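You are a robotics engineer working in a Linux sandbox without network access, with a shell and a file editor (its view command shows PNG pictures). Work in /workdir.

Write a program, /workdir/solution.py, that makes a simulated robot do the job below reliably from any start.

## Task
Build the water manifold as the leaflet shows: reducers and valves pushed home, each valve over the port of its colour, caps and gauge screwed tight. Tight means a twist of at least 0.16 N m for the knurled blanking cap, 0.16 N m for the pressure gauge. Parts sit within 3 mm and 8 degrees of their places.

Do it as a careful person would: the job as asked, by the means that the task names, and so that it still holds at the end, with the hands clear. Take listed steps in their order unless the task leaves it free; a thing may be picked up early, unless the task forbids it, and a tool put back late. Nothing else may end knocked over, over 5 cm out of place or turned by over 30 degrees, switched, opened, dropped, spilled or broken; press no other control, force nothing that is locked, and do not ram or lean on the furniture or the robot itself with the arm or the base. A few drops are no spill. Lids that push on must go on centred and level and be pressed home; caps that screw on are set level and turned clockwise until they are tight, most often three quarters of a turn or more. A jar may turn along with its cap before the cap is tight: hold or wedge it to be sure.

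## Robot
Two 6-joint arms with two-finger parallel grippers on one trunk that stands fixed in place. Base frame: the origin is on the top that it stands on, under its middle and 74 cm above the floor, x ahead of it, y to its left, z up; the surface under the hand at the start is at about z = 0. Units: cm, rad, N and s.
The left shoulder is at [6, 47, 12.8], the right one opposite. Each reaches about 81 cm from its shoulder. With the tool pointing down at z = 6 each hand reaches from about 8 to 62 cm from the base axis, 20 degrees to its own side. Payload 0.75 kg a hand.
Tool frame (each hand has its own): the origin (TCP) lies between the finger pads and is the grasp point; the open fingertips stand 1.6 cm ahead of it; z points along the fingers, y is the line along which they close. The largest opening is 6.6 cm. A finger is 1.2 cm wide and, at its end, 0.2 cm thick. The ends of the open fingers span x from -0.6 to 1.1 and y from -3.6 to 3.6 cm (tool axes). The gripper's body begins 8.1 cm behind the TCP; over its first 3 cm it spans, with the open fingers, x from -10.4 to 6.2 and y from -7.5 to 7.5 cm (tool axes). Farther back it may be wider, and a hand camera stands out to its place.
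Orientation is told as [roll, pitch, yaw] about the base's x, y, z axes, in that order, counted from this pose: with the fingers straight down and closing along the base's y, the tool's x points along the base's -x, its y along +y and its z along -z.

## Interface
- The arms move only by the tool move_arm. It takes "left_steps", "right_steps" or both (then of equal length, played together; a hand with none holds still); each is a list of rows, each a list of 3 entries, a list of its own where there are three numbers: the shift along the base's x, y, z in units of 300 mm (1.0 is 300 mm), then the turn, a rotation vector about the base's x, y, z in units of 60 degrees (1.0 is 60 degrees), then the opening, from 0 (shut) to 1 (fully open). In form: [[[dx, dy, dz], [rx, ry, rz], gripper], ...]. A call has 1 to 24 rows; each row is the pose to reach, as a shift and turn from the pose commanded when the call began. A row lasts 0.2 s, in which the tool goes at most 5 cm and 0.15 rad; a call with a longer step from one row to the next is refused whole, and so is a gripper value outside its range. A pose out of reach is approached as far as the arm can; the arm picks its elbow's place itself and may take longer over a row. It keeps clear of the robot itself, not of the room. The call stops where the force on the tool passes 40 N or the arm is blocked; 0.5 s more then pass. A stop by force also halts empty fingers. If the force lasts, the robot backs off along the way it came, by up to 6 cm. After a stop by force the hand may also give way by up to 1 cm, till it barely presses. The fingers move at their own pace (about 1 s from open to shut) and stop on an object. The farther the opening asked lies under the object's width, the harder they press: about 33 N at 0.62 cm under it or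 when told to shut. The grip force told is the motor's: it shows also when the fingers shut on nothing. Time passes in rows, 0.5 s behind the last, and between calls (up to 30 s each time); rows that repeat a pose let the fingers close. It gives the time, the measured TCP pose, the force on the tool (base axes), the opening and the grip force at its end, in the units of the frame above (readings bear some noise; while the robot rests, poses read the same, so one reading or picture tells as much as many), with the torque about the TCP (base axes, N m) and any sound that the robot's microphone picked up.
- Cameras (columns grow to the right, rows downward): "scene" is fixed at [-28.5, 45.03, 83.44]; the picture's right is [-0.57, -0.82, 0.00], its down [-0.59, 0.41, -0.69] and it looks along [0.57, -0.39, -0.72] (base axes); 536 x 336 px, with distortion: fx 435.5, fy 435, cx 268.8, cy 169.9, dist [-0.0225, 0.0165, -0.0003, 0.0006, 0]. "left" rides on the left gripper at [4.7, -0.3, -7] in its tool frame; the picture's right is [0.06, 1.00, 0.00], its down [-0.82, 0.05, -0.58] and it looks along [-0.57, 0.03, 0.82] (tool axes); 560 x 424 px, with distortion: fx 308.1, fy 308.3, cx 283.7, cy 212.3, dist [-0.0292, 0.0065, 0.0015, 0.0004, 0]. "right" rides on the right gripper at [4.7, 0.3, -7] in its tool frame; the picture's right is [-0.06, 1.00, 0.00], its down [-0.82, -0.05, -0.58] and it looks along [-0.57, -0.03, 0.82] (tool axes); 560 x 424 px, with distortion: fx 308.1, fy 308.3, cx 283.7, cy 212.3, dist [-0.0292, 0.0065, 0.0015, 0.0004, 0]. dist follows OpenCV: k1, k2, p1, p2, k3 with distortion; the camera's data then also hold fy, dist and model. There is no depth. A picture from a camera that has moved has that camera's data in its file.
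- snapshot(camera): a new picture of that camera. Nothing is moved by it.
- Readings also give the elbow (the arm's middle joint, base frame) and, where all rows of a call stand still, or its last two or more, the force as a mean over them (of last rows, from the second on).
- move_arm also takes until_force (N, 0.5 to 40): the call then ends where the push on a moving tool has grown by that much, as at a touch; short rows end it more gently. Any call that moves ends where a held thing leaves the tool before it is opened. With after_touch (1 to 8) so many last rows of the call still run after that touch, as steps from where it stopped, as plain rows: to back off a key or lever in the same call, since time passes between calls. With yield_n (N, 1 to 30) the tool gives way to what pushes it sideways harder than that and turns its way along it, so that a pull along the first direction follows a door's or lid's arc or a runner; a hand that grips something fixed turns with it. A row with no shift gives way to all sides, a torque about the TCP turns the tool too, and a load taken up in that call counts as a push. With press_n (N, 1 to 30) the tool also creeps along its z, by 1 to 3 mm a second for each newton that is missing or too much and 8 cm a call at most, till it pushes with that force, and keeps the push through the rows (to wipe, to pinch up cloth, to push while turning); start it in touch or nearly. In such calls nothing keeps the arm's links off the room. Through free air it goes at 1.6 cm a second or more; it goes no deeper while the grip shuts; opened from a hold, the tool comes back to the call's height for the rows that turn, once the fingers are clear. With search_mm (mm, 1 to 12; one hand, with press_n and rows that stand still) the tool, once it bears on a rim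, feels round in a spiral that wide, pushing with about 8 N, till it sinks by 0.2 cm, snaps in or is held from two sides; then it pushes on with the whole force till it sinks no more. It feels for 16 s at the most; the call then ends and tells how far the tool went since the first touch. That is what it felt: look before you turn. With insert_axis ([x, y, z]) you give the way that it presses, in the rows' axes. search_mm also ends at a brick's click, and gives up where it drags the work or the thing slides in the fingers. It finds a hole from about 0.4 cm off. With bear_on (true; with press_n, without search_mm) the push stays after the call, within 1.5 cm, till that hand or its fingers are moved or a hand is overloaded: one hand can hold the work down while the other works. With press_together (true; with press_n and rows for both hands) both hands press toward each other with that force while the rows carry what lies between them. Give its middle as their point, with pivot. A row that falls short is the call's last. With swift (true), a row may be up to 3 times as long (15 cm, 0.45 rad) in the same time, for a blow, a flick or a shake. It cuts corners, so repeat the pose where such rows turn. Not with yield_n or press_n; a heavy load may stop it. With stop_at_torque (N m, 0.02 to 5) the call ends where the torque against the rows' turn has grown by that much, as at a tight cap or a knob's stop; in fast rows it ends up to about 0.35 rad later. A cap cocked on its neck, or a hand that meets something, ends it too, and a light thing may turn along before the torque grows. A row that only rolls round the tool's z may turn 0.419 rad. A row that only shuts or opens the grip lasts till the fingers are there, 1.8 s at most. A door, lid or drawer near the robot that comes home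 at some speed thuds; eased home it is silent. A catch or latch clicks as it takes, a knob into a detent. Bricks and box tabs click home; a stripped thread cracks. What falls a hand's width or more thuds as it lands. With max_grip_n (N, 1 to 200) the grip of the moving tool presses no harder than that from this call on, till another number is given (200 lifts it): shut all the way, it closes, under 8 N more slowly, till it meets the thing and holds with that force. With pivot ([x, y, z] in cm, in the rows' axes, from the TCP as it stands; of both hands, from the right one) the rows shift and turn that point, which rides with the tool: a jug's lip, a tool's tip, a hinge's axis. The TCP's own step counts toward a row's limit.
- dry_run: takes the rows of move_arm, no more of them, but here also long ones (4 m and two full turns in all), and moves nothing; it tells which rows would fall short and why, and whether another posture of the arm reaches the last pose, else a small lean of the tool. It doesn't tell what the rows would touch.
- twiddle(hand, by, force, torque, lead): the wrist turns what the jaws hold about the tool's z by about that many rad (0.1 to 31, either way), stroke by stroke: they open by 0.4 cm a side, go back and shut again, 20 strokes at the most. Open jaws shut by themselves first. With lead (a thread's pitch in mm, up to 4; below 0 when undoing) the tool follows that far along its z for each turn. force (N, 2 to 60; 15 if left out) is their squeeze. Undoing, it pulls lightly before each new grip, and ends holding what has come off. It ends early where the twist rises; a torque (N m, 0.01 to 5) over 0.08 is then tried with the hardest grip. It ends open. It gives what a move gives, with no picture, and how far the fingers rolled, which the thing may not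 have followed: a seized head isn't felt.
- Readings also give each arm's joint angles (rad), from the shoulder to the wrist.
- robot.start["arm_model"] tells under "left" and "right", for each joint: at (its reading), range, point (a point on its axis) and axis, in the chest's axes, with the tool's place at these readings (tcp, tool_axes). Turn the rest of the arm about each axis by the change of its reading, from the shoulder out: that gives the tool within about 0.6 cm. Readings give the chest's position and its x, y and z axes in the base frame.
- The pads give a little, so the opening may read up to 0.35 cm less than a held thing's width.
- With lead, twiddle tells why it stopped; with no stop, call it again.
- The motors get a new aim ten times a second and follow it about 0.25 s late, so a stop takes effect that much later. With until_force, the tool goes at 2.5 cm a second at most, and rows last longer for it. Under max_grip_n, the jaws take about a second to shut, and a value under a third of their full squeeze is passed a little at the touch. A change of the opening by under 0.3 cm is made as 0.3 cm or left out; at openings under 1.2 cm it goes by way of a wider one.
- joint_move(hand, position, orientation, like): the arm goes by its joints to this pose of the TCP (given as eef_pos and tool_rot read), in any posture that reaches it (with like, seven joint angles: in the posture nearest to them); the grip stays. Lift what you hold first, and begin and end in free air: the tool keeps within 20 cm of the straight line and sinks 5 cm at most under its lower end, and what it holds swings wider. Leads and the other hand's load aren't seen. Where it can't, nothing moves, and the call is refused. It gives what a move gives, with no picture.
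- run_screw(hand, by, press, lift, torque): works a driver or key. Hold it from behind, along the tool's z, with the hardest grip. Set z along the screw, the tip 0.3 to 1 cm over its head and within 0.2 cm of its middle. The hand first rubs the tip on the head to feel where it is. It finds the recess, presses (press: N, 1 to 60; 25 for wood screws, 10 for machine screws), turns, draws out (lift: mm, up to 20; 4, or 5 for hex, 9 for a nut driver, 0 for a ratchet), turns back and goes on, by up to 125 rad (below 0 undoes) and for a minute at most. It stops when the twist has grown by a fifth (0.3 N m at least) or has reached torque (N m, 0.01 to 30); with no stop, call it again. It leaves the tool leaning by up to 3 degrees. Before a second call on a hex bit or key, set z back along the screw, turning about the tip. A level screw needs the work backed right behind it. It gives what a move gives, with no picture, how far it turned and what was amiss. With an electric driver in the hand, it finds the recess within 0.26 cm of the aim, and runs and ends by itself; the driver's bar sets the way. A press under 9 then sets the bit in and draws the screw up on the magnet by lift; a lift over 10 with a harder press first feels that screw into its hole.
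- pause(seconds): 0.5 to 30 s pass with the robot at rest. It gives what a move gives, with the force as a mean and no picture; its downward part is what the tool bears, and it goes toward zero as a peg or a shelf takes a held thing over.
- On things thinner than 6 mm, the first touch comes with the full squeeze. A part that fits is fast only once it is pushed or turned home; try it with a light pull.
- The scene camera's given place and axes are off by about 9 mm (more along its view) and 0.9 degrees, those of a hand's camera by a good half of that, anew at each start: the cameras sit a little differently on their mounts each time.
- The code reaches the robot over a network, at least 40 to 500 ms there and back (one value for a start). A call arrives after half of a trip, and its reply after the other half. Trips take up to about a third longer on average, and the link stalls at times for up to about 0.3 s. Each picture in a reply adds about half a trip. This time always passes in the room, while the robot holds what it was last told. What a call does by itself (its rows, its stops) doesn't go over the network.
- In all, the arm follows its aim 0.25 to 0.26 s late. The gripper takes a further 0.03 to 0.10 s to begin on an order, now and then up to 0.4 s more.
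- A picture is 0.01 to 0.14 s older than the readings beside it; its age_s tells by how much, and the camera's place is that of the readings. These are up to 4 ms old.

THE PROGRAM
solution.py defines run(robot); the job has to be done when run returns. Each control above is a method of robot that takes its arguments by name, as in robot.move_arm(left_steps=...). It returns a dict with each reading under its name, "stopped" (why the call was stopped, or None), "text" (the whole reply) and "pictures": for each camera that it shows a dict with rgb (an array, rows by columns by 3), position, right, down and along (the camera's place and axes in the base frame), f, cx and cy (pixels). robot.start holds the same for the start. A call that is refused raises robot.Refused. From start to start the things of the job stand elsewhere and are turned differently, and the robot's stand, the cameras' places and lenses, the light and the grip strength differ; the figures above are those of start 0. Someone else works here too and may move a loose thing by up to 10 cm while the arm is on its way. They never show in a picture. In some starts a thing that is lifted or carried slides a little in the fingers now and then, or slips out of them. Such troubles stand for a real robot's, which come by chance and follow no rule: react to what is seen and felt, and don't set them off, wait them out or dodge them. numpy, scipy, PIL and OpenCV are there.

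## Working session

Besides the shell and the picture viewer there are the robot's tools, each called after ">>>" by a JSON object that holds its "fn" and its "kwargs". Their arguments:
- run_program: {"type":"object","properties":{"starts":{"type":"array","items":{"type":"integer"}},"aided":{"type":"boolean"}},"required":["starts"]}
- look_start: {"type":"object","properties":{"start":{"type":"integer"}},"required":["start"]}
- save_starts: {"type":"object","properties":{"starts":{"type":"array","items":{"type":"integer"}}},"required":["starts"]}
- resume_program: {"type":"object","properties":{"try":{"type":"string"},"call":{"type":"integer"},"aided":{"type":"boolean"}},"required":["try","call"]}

Start 0 reads:
clock: 0.0
left_eef_pos: [40.55, 37.83, 24.15]
left_tool_rot: [0.002, 0.014, -0.002]
left_contact_force: [0.0, -0.1, 0.3]
left_moment: [0.06, 0.04, -0.02]
left_grip_width: 6.6
left_grip_force: 0.1
left_joint angles: [0.258, 0.003, 0.0, 1.524, 0.002, 1.63, 0.257]
left_elbow: [11.81, 45.51, 42.81]
right_eef_pos: [28.69, -3.35, 23.98]
right_tool_rot: [-0.016, 0.008, 0.003]
right_contact_force: [-0.5, 1.0, -0.4]
right_moment: [0.0, -0.03, 0.02]
right_grip_width: 6.6
right_grip_force: 0.1
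right_joint angles: [1.091, 0.555, 0.0, 0.719, 0.002, 1.885, 1.087]
right_elbow: [15.6, -28.51, 35.19]
chest position: [0.01, 0.01, 12.8]
chest axes: [[1.0, -0.0002, 0.0], [0.0002, 1.0, 0.0], [0.0, 0.0, 1.0]]
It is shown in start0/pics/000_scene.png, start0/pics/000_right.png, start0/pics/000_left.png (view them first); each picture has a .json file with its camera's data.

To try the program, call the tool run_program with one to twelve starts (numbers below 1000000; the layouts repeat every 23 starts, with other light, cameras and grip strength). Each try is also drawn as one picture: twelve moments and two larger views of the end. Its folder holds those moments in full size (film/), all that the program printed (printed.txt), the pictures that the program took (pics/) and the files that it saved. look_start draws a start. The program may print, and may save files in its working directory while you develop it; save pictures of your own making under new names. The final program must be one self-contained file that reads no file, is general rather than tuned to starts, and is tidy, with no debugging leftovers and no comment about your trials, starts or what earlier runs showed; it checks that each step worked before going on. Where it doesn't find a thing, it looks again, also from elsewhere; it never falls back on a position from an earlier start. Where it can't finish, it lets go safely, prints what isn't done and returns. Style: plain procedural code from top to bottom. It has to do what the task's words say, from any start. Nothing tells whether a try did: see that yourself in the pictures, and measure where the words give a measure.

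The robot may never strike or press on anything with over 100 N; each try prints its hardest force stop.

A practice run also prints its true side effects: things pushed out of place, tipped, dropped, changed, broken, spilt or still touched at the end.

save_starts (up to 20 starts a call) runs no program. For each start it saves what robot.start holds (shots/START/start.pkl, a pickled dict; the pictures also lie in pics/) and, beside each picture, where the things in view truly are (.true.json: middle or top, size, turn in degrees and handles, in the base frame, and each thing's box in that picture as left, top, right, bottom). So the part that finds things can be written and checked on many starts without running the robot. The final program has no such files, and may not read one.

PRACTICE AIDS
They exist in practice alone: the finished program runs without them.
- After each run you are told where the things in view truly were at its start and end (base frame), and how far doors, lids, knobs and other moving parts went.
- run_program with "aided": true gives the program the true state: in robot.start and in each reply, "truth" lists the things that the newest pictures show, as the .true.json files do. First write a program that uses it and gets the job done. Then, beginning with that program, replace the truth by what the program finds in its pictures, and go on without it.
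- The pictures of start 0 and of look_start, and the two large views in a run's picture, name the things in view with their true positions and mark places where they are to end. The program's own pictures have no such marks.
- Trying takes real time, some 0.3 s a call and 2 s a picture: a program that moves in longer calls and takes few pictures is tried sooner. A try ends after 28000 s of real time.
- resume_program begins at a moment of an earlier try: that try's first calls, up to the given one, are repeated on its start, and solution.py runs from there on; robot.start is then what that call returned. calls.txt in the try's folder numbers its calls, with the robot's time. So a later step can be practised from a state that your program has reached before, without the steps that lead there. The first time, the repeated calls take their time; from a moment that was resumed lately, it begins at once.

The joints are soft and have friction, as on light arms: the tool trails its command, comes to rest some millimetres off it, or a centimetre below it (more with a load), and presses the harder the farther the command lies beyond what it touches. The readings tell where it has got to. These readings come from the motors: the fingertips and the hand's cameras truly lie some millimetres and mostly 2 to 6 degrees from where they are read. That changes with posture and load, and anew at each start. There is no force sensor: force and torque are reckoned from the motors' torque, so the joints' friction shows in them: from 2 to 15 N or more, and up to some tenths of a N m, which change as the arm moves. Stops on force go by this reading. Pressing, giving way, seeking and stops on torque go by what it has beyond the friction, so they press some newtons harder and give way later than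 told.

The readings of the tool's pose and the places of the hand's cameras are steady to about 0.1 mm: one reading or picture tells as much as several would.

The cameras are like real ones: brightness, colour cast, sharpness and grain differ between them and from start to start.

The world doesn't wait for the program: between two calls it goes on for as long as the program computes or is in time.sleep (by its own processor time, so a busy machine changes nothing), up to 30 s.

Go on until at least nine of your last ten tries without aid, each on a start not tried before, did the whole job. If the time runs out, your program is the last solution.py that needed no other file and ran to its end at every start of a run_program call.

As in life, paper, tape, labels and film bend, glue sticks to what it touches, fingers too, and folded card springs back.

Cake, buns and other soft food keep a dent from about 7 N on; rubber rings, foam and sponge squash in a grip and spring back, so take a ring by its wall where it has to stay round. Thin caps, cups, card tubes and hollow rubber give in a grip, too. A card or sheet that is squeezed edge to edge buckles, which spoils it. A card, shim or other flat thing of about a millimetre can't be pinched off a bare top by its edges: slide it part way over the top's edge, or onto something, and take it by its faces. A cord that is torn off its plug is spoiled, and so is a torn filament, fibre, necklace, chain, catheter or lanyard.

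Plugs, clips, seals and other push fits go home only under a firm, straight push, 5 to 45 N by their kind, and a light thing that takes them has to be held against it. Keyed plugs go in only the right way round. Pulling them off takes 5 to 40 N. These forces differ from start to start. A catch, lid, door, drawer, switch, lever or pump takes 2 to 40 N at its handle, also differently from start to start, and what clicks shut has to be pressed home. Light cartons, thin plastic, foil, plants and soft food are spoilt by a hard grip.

```bash
cd /workdir; ls -laR . | head -50; cat start0/pics/*.json; nproc; free -g; python3 -c "import numpy, scipy, cv2, PIL; print(numpy.__version__, scipy.__version__, cv2.__version__, PIL.__version__)"; pip list 2>/dev/null
```

```text
.:
total 16
drwxr-xr-x  4 agent agent 4096 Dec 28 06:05 .
drwxr-xr-x 22 root  root  4096 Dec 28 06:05 ..
drwxr-xr-x  2 agent agent 4096 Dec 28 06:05 pics
drwxr-xr-x  3 agent agent 4096 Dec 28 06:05 start0

./pics:
total 8
drwxr-xr-x 2 agent agent 4096 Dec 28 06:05 .
drwxr-xr-x 4 agent agent 4096 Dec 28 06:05 ..

./start0:
total 12
drwxr-xr-x 3 agent agent 4096 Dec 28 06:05 .
drwxr-xr-x 4 agent agent 4096 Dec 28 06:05 ..
drwxr-xr-x 2 agent agent 4096 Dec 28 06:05 pics

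./start0/pics:
total 956
drwxr-xr-x 2 agent agent   4096 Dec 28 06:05 .
drwxr-xr-x 3 agent agent   4096 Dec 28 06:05 ..
-rw-r--r-- 1 agent agent    272 Jan  1  1970 000_left.json
-rw-r--r-- 1 agent agent 340389 Jan  1  1970 000_left.png
-rw-r--r-- 1 agent agent    273 Jan  1  1970 000_right.json
-rw-r--r-- 1 agent agent 288136 Jan  1  1970 000_right.png
-rw-r--r-- 1 agent agent    275 Jan  1  1970 000_scene.json
-rw-r--r-- 1 agent agent 322808 Jan  1  1970 000_scene.png
{"position": [35.94, 37.64, 31.28], "right": [-0.058, 0.9983, 0.0021], "down": [0.8253, 0.0468, 0.5629], "along": [0.5619, 0.0344, -0.8265], "f": 308.1, "cx": 283.7, "cy": 212.3, "fy": 308.3, "dist": [-0.0292, 0.0065, 0.0015, 0.0004, 0], "model": "radial", "age_s": 0.038}{"position": [24.03, -3.0, 31.0], "right": [0.0567, 0.9983, -0.0164], "down": [0.8221, -0.0374, 0.5682], "along": [0.5666, -0.0458, -0.8228], "f": 308.1, "cx": 283.7, "cy": 212.3, "fy": 308.3, "dist": [-0.0292, 0.0065, 0.0015, 0.0004, 0], "model": "radial", "age_s": 0.037}{"position": [-28.5, 45.03, 83.44], "right": [-0.5705, -0.8213, 0.0], "down": [-0.5941, 0.4127, -0.6905], "along": [0.5671, -0.3939, -0.7233], "f": 435.5, "cx": 268.8, "cy": 169.9, "fy": 435.0, "dist": [-0.0225, 0.0165, -0.0003, 0.0006, 0], "model": "radial", "age_s": 0.034}2
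               total        used        free      shared  buff/cache   available
Mem:               3           0           3           0           0           3
Swap:              0           0           0
2.3.5 1.16.1 4.12.0 12.3.0
```

View /workdir/start0/pics/000_scene.png

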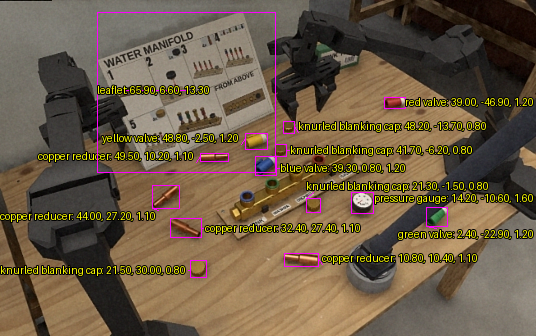

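View /workdir/start0/pics/000_right.png

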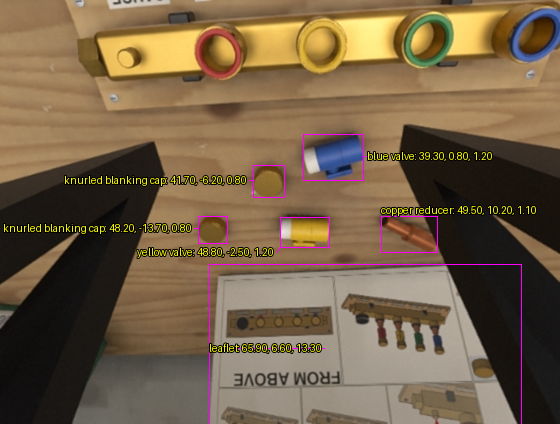

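View /workdir/start0/pics/000_left.png

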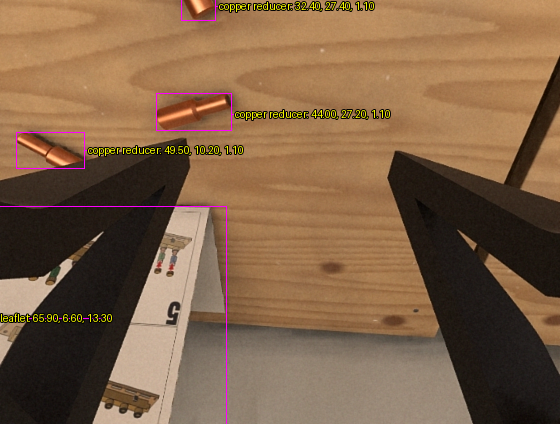

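>>> {"fn": "save_starts", "kwargs": {"starts": [0,1,2,3,4,5,6,7,8,9,10,11,12,13,14,15,16,17,18,19]}}

```text
shots/0: start.pkl, pics/000_scene.true.json, pics/000_right.true.json, pics/000_left.true.json
shots/1: start.pkl, pics/000_scene.true.json, pics/000_right.true.json, pics/000_left.true.json
shots/2: start.pkl, pics/000_scene.true.json, pics/000_right.true.json, pics/000_left.true.json
shots/3: start.pkl, pics/000_scene.true.json, pics/000_right.true.json, pics/000_left.true.json
shots/4: start.pkl, pics/000_scene.true.json, pics/000_right.true.json, pics/000_left.true.json
shots/5: start.pkl, pics/000_scene.true.json, pics/000_right.true.json, pics/000_left.true.json
shots/6: start.pkl, pics/000_scene.true.json, pics/000_right.true.json, pics/000_left.true.json
shots/7: start.pkl, pics/000_scene.true.json, pics/000_right.true.json, pics/000_left.true.json
shots/8: start.pkl, pics/000_scene.true.json, pics/000_right.true.json, pics/000_left.true.json
shots/9: start.pkl, pics/000_scene.true.json, pics/000_right.true.json, pics/000_left.true.json
shots/10: start.pkl, pics/000_scene.true.json, pics/000_right.true.json, pics/000_left.true.json
shots/11: start.pkl, pics/000_scene.true.json, pics/000_right.true.json, pics/000_left.true.json
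shots/12: start.pkl, pics/000_scene.true.json, pics/000_right.true.json, pics/000_left.true.json
shots/13: start.pkl, pics/000_scene.true.json, pics/000_right.true.json, pics/000_left.true.json
shots/14: start.pkl, pics/000_scene.true.json, pics/000_right.true.json, pics/000_left.true.json
shots/15: start.pkl, pics/000_scene.true.json, pics/000_right.true.json, pics/000_left.true.json
shots/16: start.pkl, pics/000_scene.true.json, pics/000_right.true.json, pics/000_left.true.json
shots/17: start.pkl, pics/000_scene.true.json, pics/000_right.true.json, pics/000_left.true.json
shots/18: start.pkl, pics/000_scene.true.json, pics/000_right.true.json, pics/000_left.true.json
shots/19: start.pkl, pics/000_scene.true.json, pics/000_right.true.json, pics/000_left.true.json
```

>>> {"fn": "look_start", "kwargs": {"start": 1}}

```text
clock: 0.0
left_eef_pos: [27.8, 37.3, 36.01]
left_tool_rot: [0.007, 0.011, 0.001]
left_contact_force: [-0.9, 0.6, 0.7]
left_moment: [0.0, -0.04, 0.0]
left_grip_width: 6.6
left_grip_force: 0.1
left_joint angles: [0.421, -0.295, 0.0, 1.428, -0.002, 2.023, 0.419]
left_elbow: [3.21, 48.21, 43.18]
right_eef_pos: [39.53, -46.91, 20.33]
right_tool_rot: [0.002, 0.014, 0.003]
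right_contact_force: [1.1, 1.1, 0.8]
right_moment: [0.03, 0.04, 0.02]
right_grip_width: 6.6
right_grip_force: 0.1
right_joint angles: [0.002, -0.066, 0.0, 1.731, 0.002, 1.492, -0.003]
right_elbow: [10.01, -47.0, 43.11]
chest position: [0.02, 0.0, 12.81]
chest axes: [[1.0, 0.0, 0.0], [0.0, 1.0, 0.0], [0.0, 0.0, 1.0]]
pictures: runs/002_start1/pics/000_scene.png, runs/002_start1/pics/000_right.png, runs/002_start1/pics/000_left.png
```

>>> {"fn": "save_starts", "kwargs": {"starts": [20,21,22,23,24,25,26,27,28,29,30,31,32,33,34,35,36,37,38,39]}}

```text
shots/20: start.pkl, pics/000_scene.true.json, pics/000_right.true.json, pics/000_left.true.json
shots/21: start.pkl, pics/000_scene.true.json, pics/000_right.true.json, pics/000_left.true.json
shots/22: start.pkl, pics/000_scene.true.json, pics/000_right.true.json, pics/000_left.true.json
shots/23: start.pkl, pics/000_scene.true.json, pics/000_right.true.json, pics/000_left.true.json
shots/24: start.pkl, pics/000_scene.true.json, pics/000_right.true.json, pics/000_left.true.json
shots/25: start.pkl, pics/000_scene.true.json, pics/000_right.true.json, pics/000_left.true.json
shots/26: start.pkl, pics/000_scene.true.json, pics/000_right.true.json, pics/000_left.true.json
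shots/27: start.pkl, pics/000_scene.true.json, pics/000_right.true.json, pics/000_left.true.json
shots/28: start.pkl, pics/000_scene.true.json, pics/000_right.true.json, pics/000_left.true.json
shots/29: start.pkl, pics/000_scene.true.json, pics/000_right.true.json, pics/000_left.true.json
shots/30: start.pkl, pics/000_scene.true.json, pics/000_right.true.json, pics/000_left.true.json
shots/31: start.pkl, pics/000_scene.true.json, pics/000_right.true.json, pics/000_left.true.json
shots/32: start.pkl, pics/000_scene.true.json, pics/000_right.true.json, pics/000_left.true.json
shots/33: start.pkl, pics/000_scene.true.json, pics/000_right.true.json, pics/000_left.true.json
shots/34: start.pkl, pics/000_scene.true.json, pics/000_right.true.json, pics/000_left.true.json
shots/35: start.pkl, pics/000_scene.true.json, pics/000_right.true.json, pics/000_left.true.json
shots/36: start.pkl, pics/000_scene.true.json, pics/000_right.true.json, pics/000_left.true.json
shots/37: start.pkl, pics/000_scene.true.json, pics/000_right.true.json, pics/000_left.true.json
shots/38: start.pkl, pics/000_scene.true.json, pics/000_right.true.json, pics/000_left.true.json
shots/39: start.pkl, pics/000_scene.true.json, pics/000_right.true.json, pics/000_left.true.json
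```

```bash
cd /workdir; ls shots/0 shots/0/pics; cat shots/0/pics/000_scene.true.json; echo; python3 -c "
import pickle
d=pickle.load(open('shots/0/start.pkl','rb'))
for k,v in d.items():
    if k=='pictures':
        for c,p in v.items(): print(c,{a:(b.shape if a=='rgb' else b) for a,b in p.items()})
    else: print(k,':',v)
"
```

```text
shots/0:
pics
start.pkl

shots/0/pics:
000_left.json
000_left.png
000_left.true.json
000_right.json
000_right.png
000_right.true.json
000_scene.json
000_scene.png
000_scene.true.json
{"time_s": 0.0, "things": [{"name": "copper reducer", "centre": [10.8, 10.4, 1.1], "size": [2.2, 2.2, 7.4], "yaw": 46.0, "tilt": 90, "foot_top_z": [0.0, 2.2], "box": [284, 253, 318, 266]}, {"name": "blue valve", "centre": [39.3, 0.8, 1.2], "size": [2.7, 4.0, 5.6], "yaw": 13.0, "tilt": 90, "foot_top_z": [-0.6, 3.0], "box": [255, 156, 276, 175]}, {"name": "knurled blanking cap", "centre": [21.3, -1.5, 0.8], "size": [3.2, 3.2, 1.6], "yaw": 160.0, "tilt": 0, "foot_top_z": [0.0, 1.6], "box": [306, 198, 320, 212]}, {"name": "copper reducer", "centre": [32.4, 27.4, 1.1], "size": [2.2, 2.2, 7.4], "yaw": -153.0, "tilt": 90, "foot_top_z": [0.0, 2.2], "box": [170, 218, 201, 237]}, {"name": "green valve", "centre": [2.4, -22.9, 1.2], "size": [2.7, 4.0, 5.6], "yaw": 8.0, "tilt": 90, "foot_top_z": [-0.6, 3.0], "box": [426, 207, 447, 226]}, {"name": "knurled blanking cap", "centre": [21.5, 30.0, 0.8], "size": [3.2, 3.2, 1.6], "yaw": -108.0, "tilt": 0, "foot_top_z": [0.0, 1.6], "box": [190, 260, 206, 277]}, {"name": "copper reducer", "centre": [49.5, 10.2, 1.1], "size": [2.2, 2.2, 7.4], "yaw": -122.0, "tilt": 90, "foot_top_z": [0.0, 2.2], "box": [200, 153, 228, 161]}, {"name": "yellow valve", "centre": [48.8, -2.5, 1.2], "size": [2.7, 4.0, 5.6], "yaw": -7.0, "tilt": 90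, "foot_top_z": [-0.6, 3.0], "box": [245, 133, 267, 149]}, {"name": "knurled blanking cap", "centre": [41.7, -6.2, 0.8], "size": [3.2, 3.2, 1.6], "yaw": -88.0, "tilt": 0, "foot_top_z": [0.0, 1.6], "box": [275, 144, 286, 156]}, {"name": "copper reducer", "centre": [44.0, 27.2, 1.1], "size": [2.2, 2.2, 7.4], "yaw": 107.0, "tilt": 90, "foot_top_z": [0.0, 2.2], "box": [152, 185, 179, 208]}, {"name": "red valve", "centre": [39.0, -46.9, 1.2], "size": [2.7, 4.0, 5.6], "yaw": -20.0, "tilt": 90, "foot_top_z": [-0.6, 3.0], "box": [384, 97, 405, 108]}, {"name": "knurled blanking cap", "centre": [48.2, -13.7, 0.8], "size": [3.2, 3.2, 1.6], "yaw": 163.0, "tilt": 0, "foot_top_z": [0.0, 1.6], "box": [283, 121, 294, 133]}, {"name": "pressure gauge", "centre": [14.2, -10.6, 1.6], "size": [5.0, 5.0, 3.2], "yaw": -129.0, "tilt": 0, "foot_top_z": [0.0, 3.2], "box": [351, 192, 373, 213]}, {"name": "leaflet", "centre": [65.9, 6.6, 13.3], "size": [42.0, 19.3, 26.5], "yaw": -89.0, "tilt": 0, "foot_top_z": [0.0, 26.5], "box": [97, 12, 275, 172]}]}
stopped : None
text : clock: 0.0
left_eef_pos: [40.55, 37.83, 24.15]
left_tool_rot: [0.002, 0.014, -0.002]
left_contact_force: [0.0, -0.1, 0.3]
left_moment: [0.06, 0.04, -0.02]
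left_grip_width: 6.6
left_grip_force: 0.1
left_joint angles: [0.258, 0.003, 0.0, 1.524, 0.002, 1.63, 0.257]
left_elbow: [11.81, 45.51, 42.81]
right_eef_pos: [28.69, -3.35, 23.98]
right_tool_rot: [-0.016, 0.008, 0.003]
right_contact_force: [-0.5, 1.0, -0.4]
right_moment: [0.0, -0.03, 0.02]
right_grip_width: 6.6
right_grip_force: 0.1
right_joint angles: [1.091, 0.555, 0.0, 0.719, 0.002, 1.885, 1.087]
right_elbow: [15.6, -28.51, 35.19]
chest position: [0.01, 0.01, 12.8]
chest axes: [[1.0, -0.0002, 0.0], [0.0002, 1.0, 0.0], [0.0, 0.0, 1.0]]
clock : 0.0
left_eef_pos : [40.55, 37.83, 24.15]
left_tool_rot : [0.002, 0.014, -0.002]
left_contact_force : [0.0, -0.1, 0.3]
left_moment : [0.06, 0.04, -0.02]
left_grip_width : 6.6
left_grip_force : 0.1
left_joint angles : [0.258, 0.003, 0.0, 1.524, 0.002, 1.63, 0.257]
left_elbow : [11.81, 45.51, 42.81]
right_eef_pos : [28.69, -3.35, 23.98]
right_tool_rot : [-0.016, 0.008, 0.003]
right_contact_force : [-0.5, 1.0, -0.4]
right_moment : [0.0, -0.03, 0.02]
right_grip_width : 6.6
right_grip_force : 0.1
right_joint angles : [1.091, 0.555, 0.0, 0.719, 0.002, 1.885, 1.087]
right_elbow : [15.6, -28.51, 35.19]
chest position : [0.01, 0.01, 12.8]
chest axes : [[1.0, -0.0002, 0.0], [0.0002, 1.0, 0.0], [0.0, 0.0, 1.0]]
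scene {'position': array([-28.5 ,  45.03,  83.44]), 'right': array([-0.5705, -0.8213,  0.    ]), 'down': array([-0.5941,  0.4127, -0.6905]), 'along': array([ 0.5671, -0.3939, -0.7233]), 'f': 435.5, 'cx': 268.8, 'cy': 169.9, 'fy': 435.0, 'dist': array([-0.0225,  0.0165, -0.0003,  0.0006,  0.    ]), 'model': 'radial', 'age_s': 0.034, 'rgb': (336, 536, 3)}
right {'position': array([24.03, -3.  , 31.  ]), 'right': array([ 0.0567,  0.9983, -0.0164]), 'down': array([ 0.8221, -0.0374,  0.5682]), 'along': array([ 0.5666, -0.0458, -0.8228]), 'f': 308.1, 'cx': 283.7, 'cy': 212.3, 'fy': 308.3, 'dist': array([-0.0292,  0.0065,  0.0015,  0.0004,  0.    ]), 'model': 'radial', 'age_s': 0.037, 'rgb': (424, 560, 3)}
left {'position': array([35.94, 37.64, 31.28]), 'right': array([-0.058 ,  0.9983,  0.0021]), 'down': array([0.8253, 0.0468, 0.5629]), 'along': array([ 0.5619,  0.0344, -0.8265]), 'f': 308.1, 'cx': 283.7, 'cy': 212.3, 'fy': 308.3, 'dist': array([-0.0292,  0.0065,  0.0015,  0.0004,  0.    ]), 'model': 'radial', 'age_s': 0.038, 'rgb': (424, 560, 3)}
arm_model : {'left': {'at': [0.25831, 0.00279, 0.0, 1.52332, 0.0014, 1.63014, 0.25604], 'range': [[-3.05433, 3.05433], [-1.81514, 1.22173], [0.0, 0.0], [0.03491, 3.10669], [-3.05433, 3.05433], [-1.8326, 2.19911], [-3.05433, 3.05433]], 'point': [[6.0, 47.0, -4.8], [6.0, 47.0, 0.0], [6.0, 47.0, 0.0], [11.84, 45.46, 29.99], [31.16, 40.35, 30.88], [40.81, 37.8, 31.32], [40.66, 37.83, 20.85]], 'axis': [[0.0, 0.0, -1.0], [0.2554, 0.9668, 0.0], [0.0, 0.0, 0.0], [0.2554, 0.9668, 0.0], [-0.9659, 0.2552, -0.0446], [0.2555, 0.9668, -0.0015], [0.0146, -0.0023, 0.9999]], 'slides': [False, False, False, False, False, False, False], 'tcp': [40.53, 37.85, 11.35], 'tool_axes': [[-0.9999, 0.0015, 0.0138], [0.0016, 1.0, 0.0023], [-0.0138, 0.0023, -0.9999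]]}, 'right': {'at': [1.09135, 0.55449, 0.0, 0.71942, 0.00105, 1.8853, 1.08751], 'range': [[-3.05433, 3.05433], [-1.81514, 1.22173], [0.0, 0.0], [0.03491, 3.10669], [-3.05433, 3.05433], [-1.8326, 2.19911], [-3.05433, 3.05433]], 'point': [[6.0, -47.0, -4.8], [6.0, -47.0, 0.0], [6.0, -47.0, 0.0], [15.62, -28.49, 22.37], [24.44, -11.53, 28.23], [28.85, -3.04, 31.15], [28.76, -3.2, 20.68]], 'axis': [[0.0, 0.0, 1.0], [-0.8873, 0.4613, 0.0], [0.0, 0.0, 0.0], [-0.8873, 0.4613, 0.0], [0.4411, 0.8484, 0.2926], [-0.8874, 0.461, 0.0011], [-0.009, -0.0151, -0.9998]], 'slides': [False, False, False, False, False, False, False], 'tcp': [28.68, -3.34, 11.18], 'tool_axes': [[-1.0, -0.0033, 0.0083], [-0.0034, 0.9999, -0.015], [-0.0082, -0.0151, -0.9999]]}}
```

View /workdir/runs/002_start1/pics/000_scene.png

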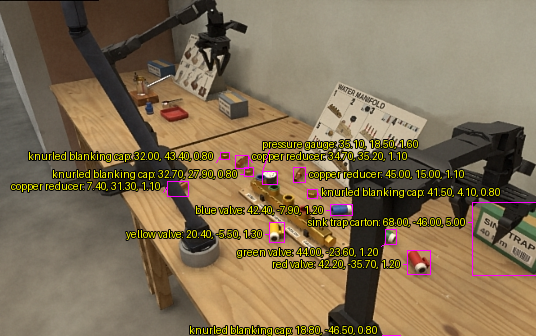

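```bash
cd /workdir; mkdir -p tmp; cat > tmp/sheet.py <<'E'
import sys,cv2,numpy as np
def sheet(files,out,cols=3,scale=1.0,labels=None):
    ims=[]
    for i,f in enumerate(files):
        im=cv2.imread(f) if isinstance(f,str) else f
        if scale!=1: im=cv2.resize(im,None,fx=scale,fy=scale,interpolation=cv2.INTER_CUBIC if scale>1 else cv2.INTER_AREA)
        im=im.copy()
        l=labels[i] if labels else (f if isinstance(f,str) else str(i))
        cv2.putText(im,str(l)[-40:],(4,14),0,0.45,(0,0,0),3);cv2.putText(im,str(l)[-40:],(4,14),0,0.45,(255,255,255),1)
        ims.append(im)
    h=max(i.shape[0] for i in ims);w=max(i.shape[1] for i in ims)
    rows=(len(ims)+cols-1)//cols
    S=np.zeros((rows*h,cols*w,3),np.uint8)
    for i,im in enumerate(ims):
        S[i//cols*h:i//cols*h+im.shape[0],i%cols*w:i%cols*w+im.shape[1]]=im
    cv2.imwrite(out,S)
if __name__=='__main__':
    sheet(sys.argv[4:],sys.argv[1],int(sys.argv[2]),float(sys.argv[3]))
E
python3 tmp/sheet.py tmp/a.png 3 1 $(for i in $(seq 0 11); do echo shots/$i/pics/000_scene.png; done)
python3 tmp/sheet.py tmp/b.png 3 1 $(for i in $(seq 12 23); do echo shots/$i/pics/000_scene.png; done)
```

```text
(no output)
```

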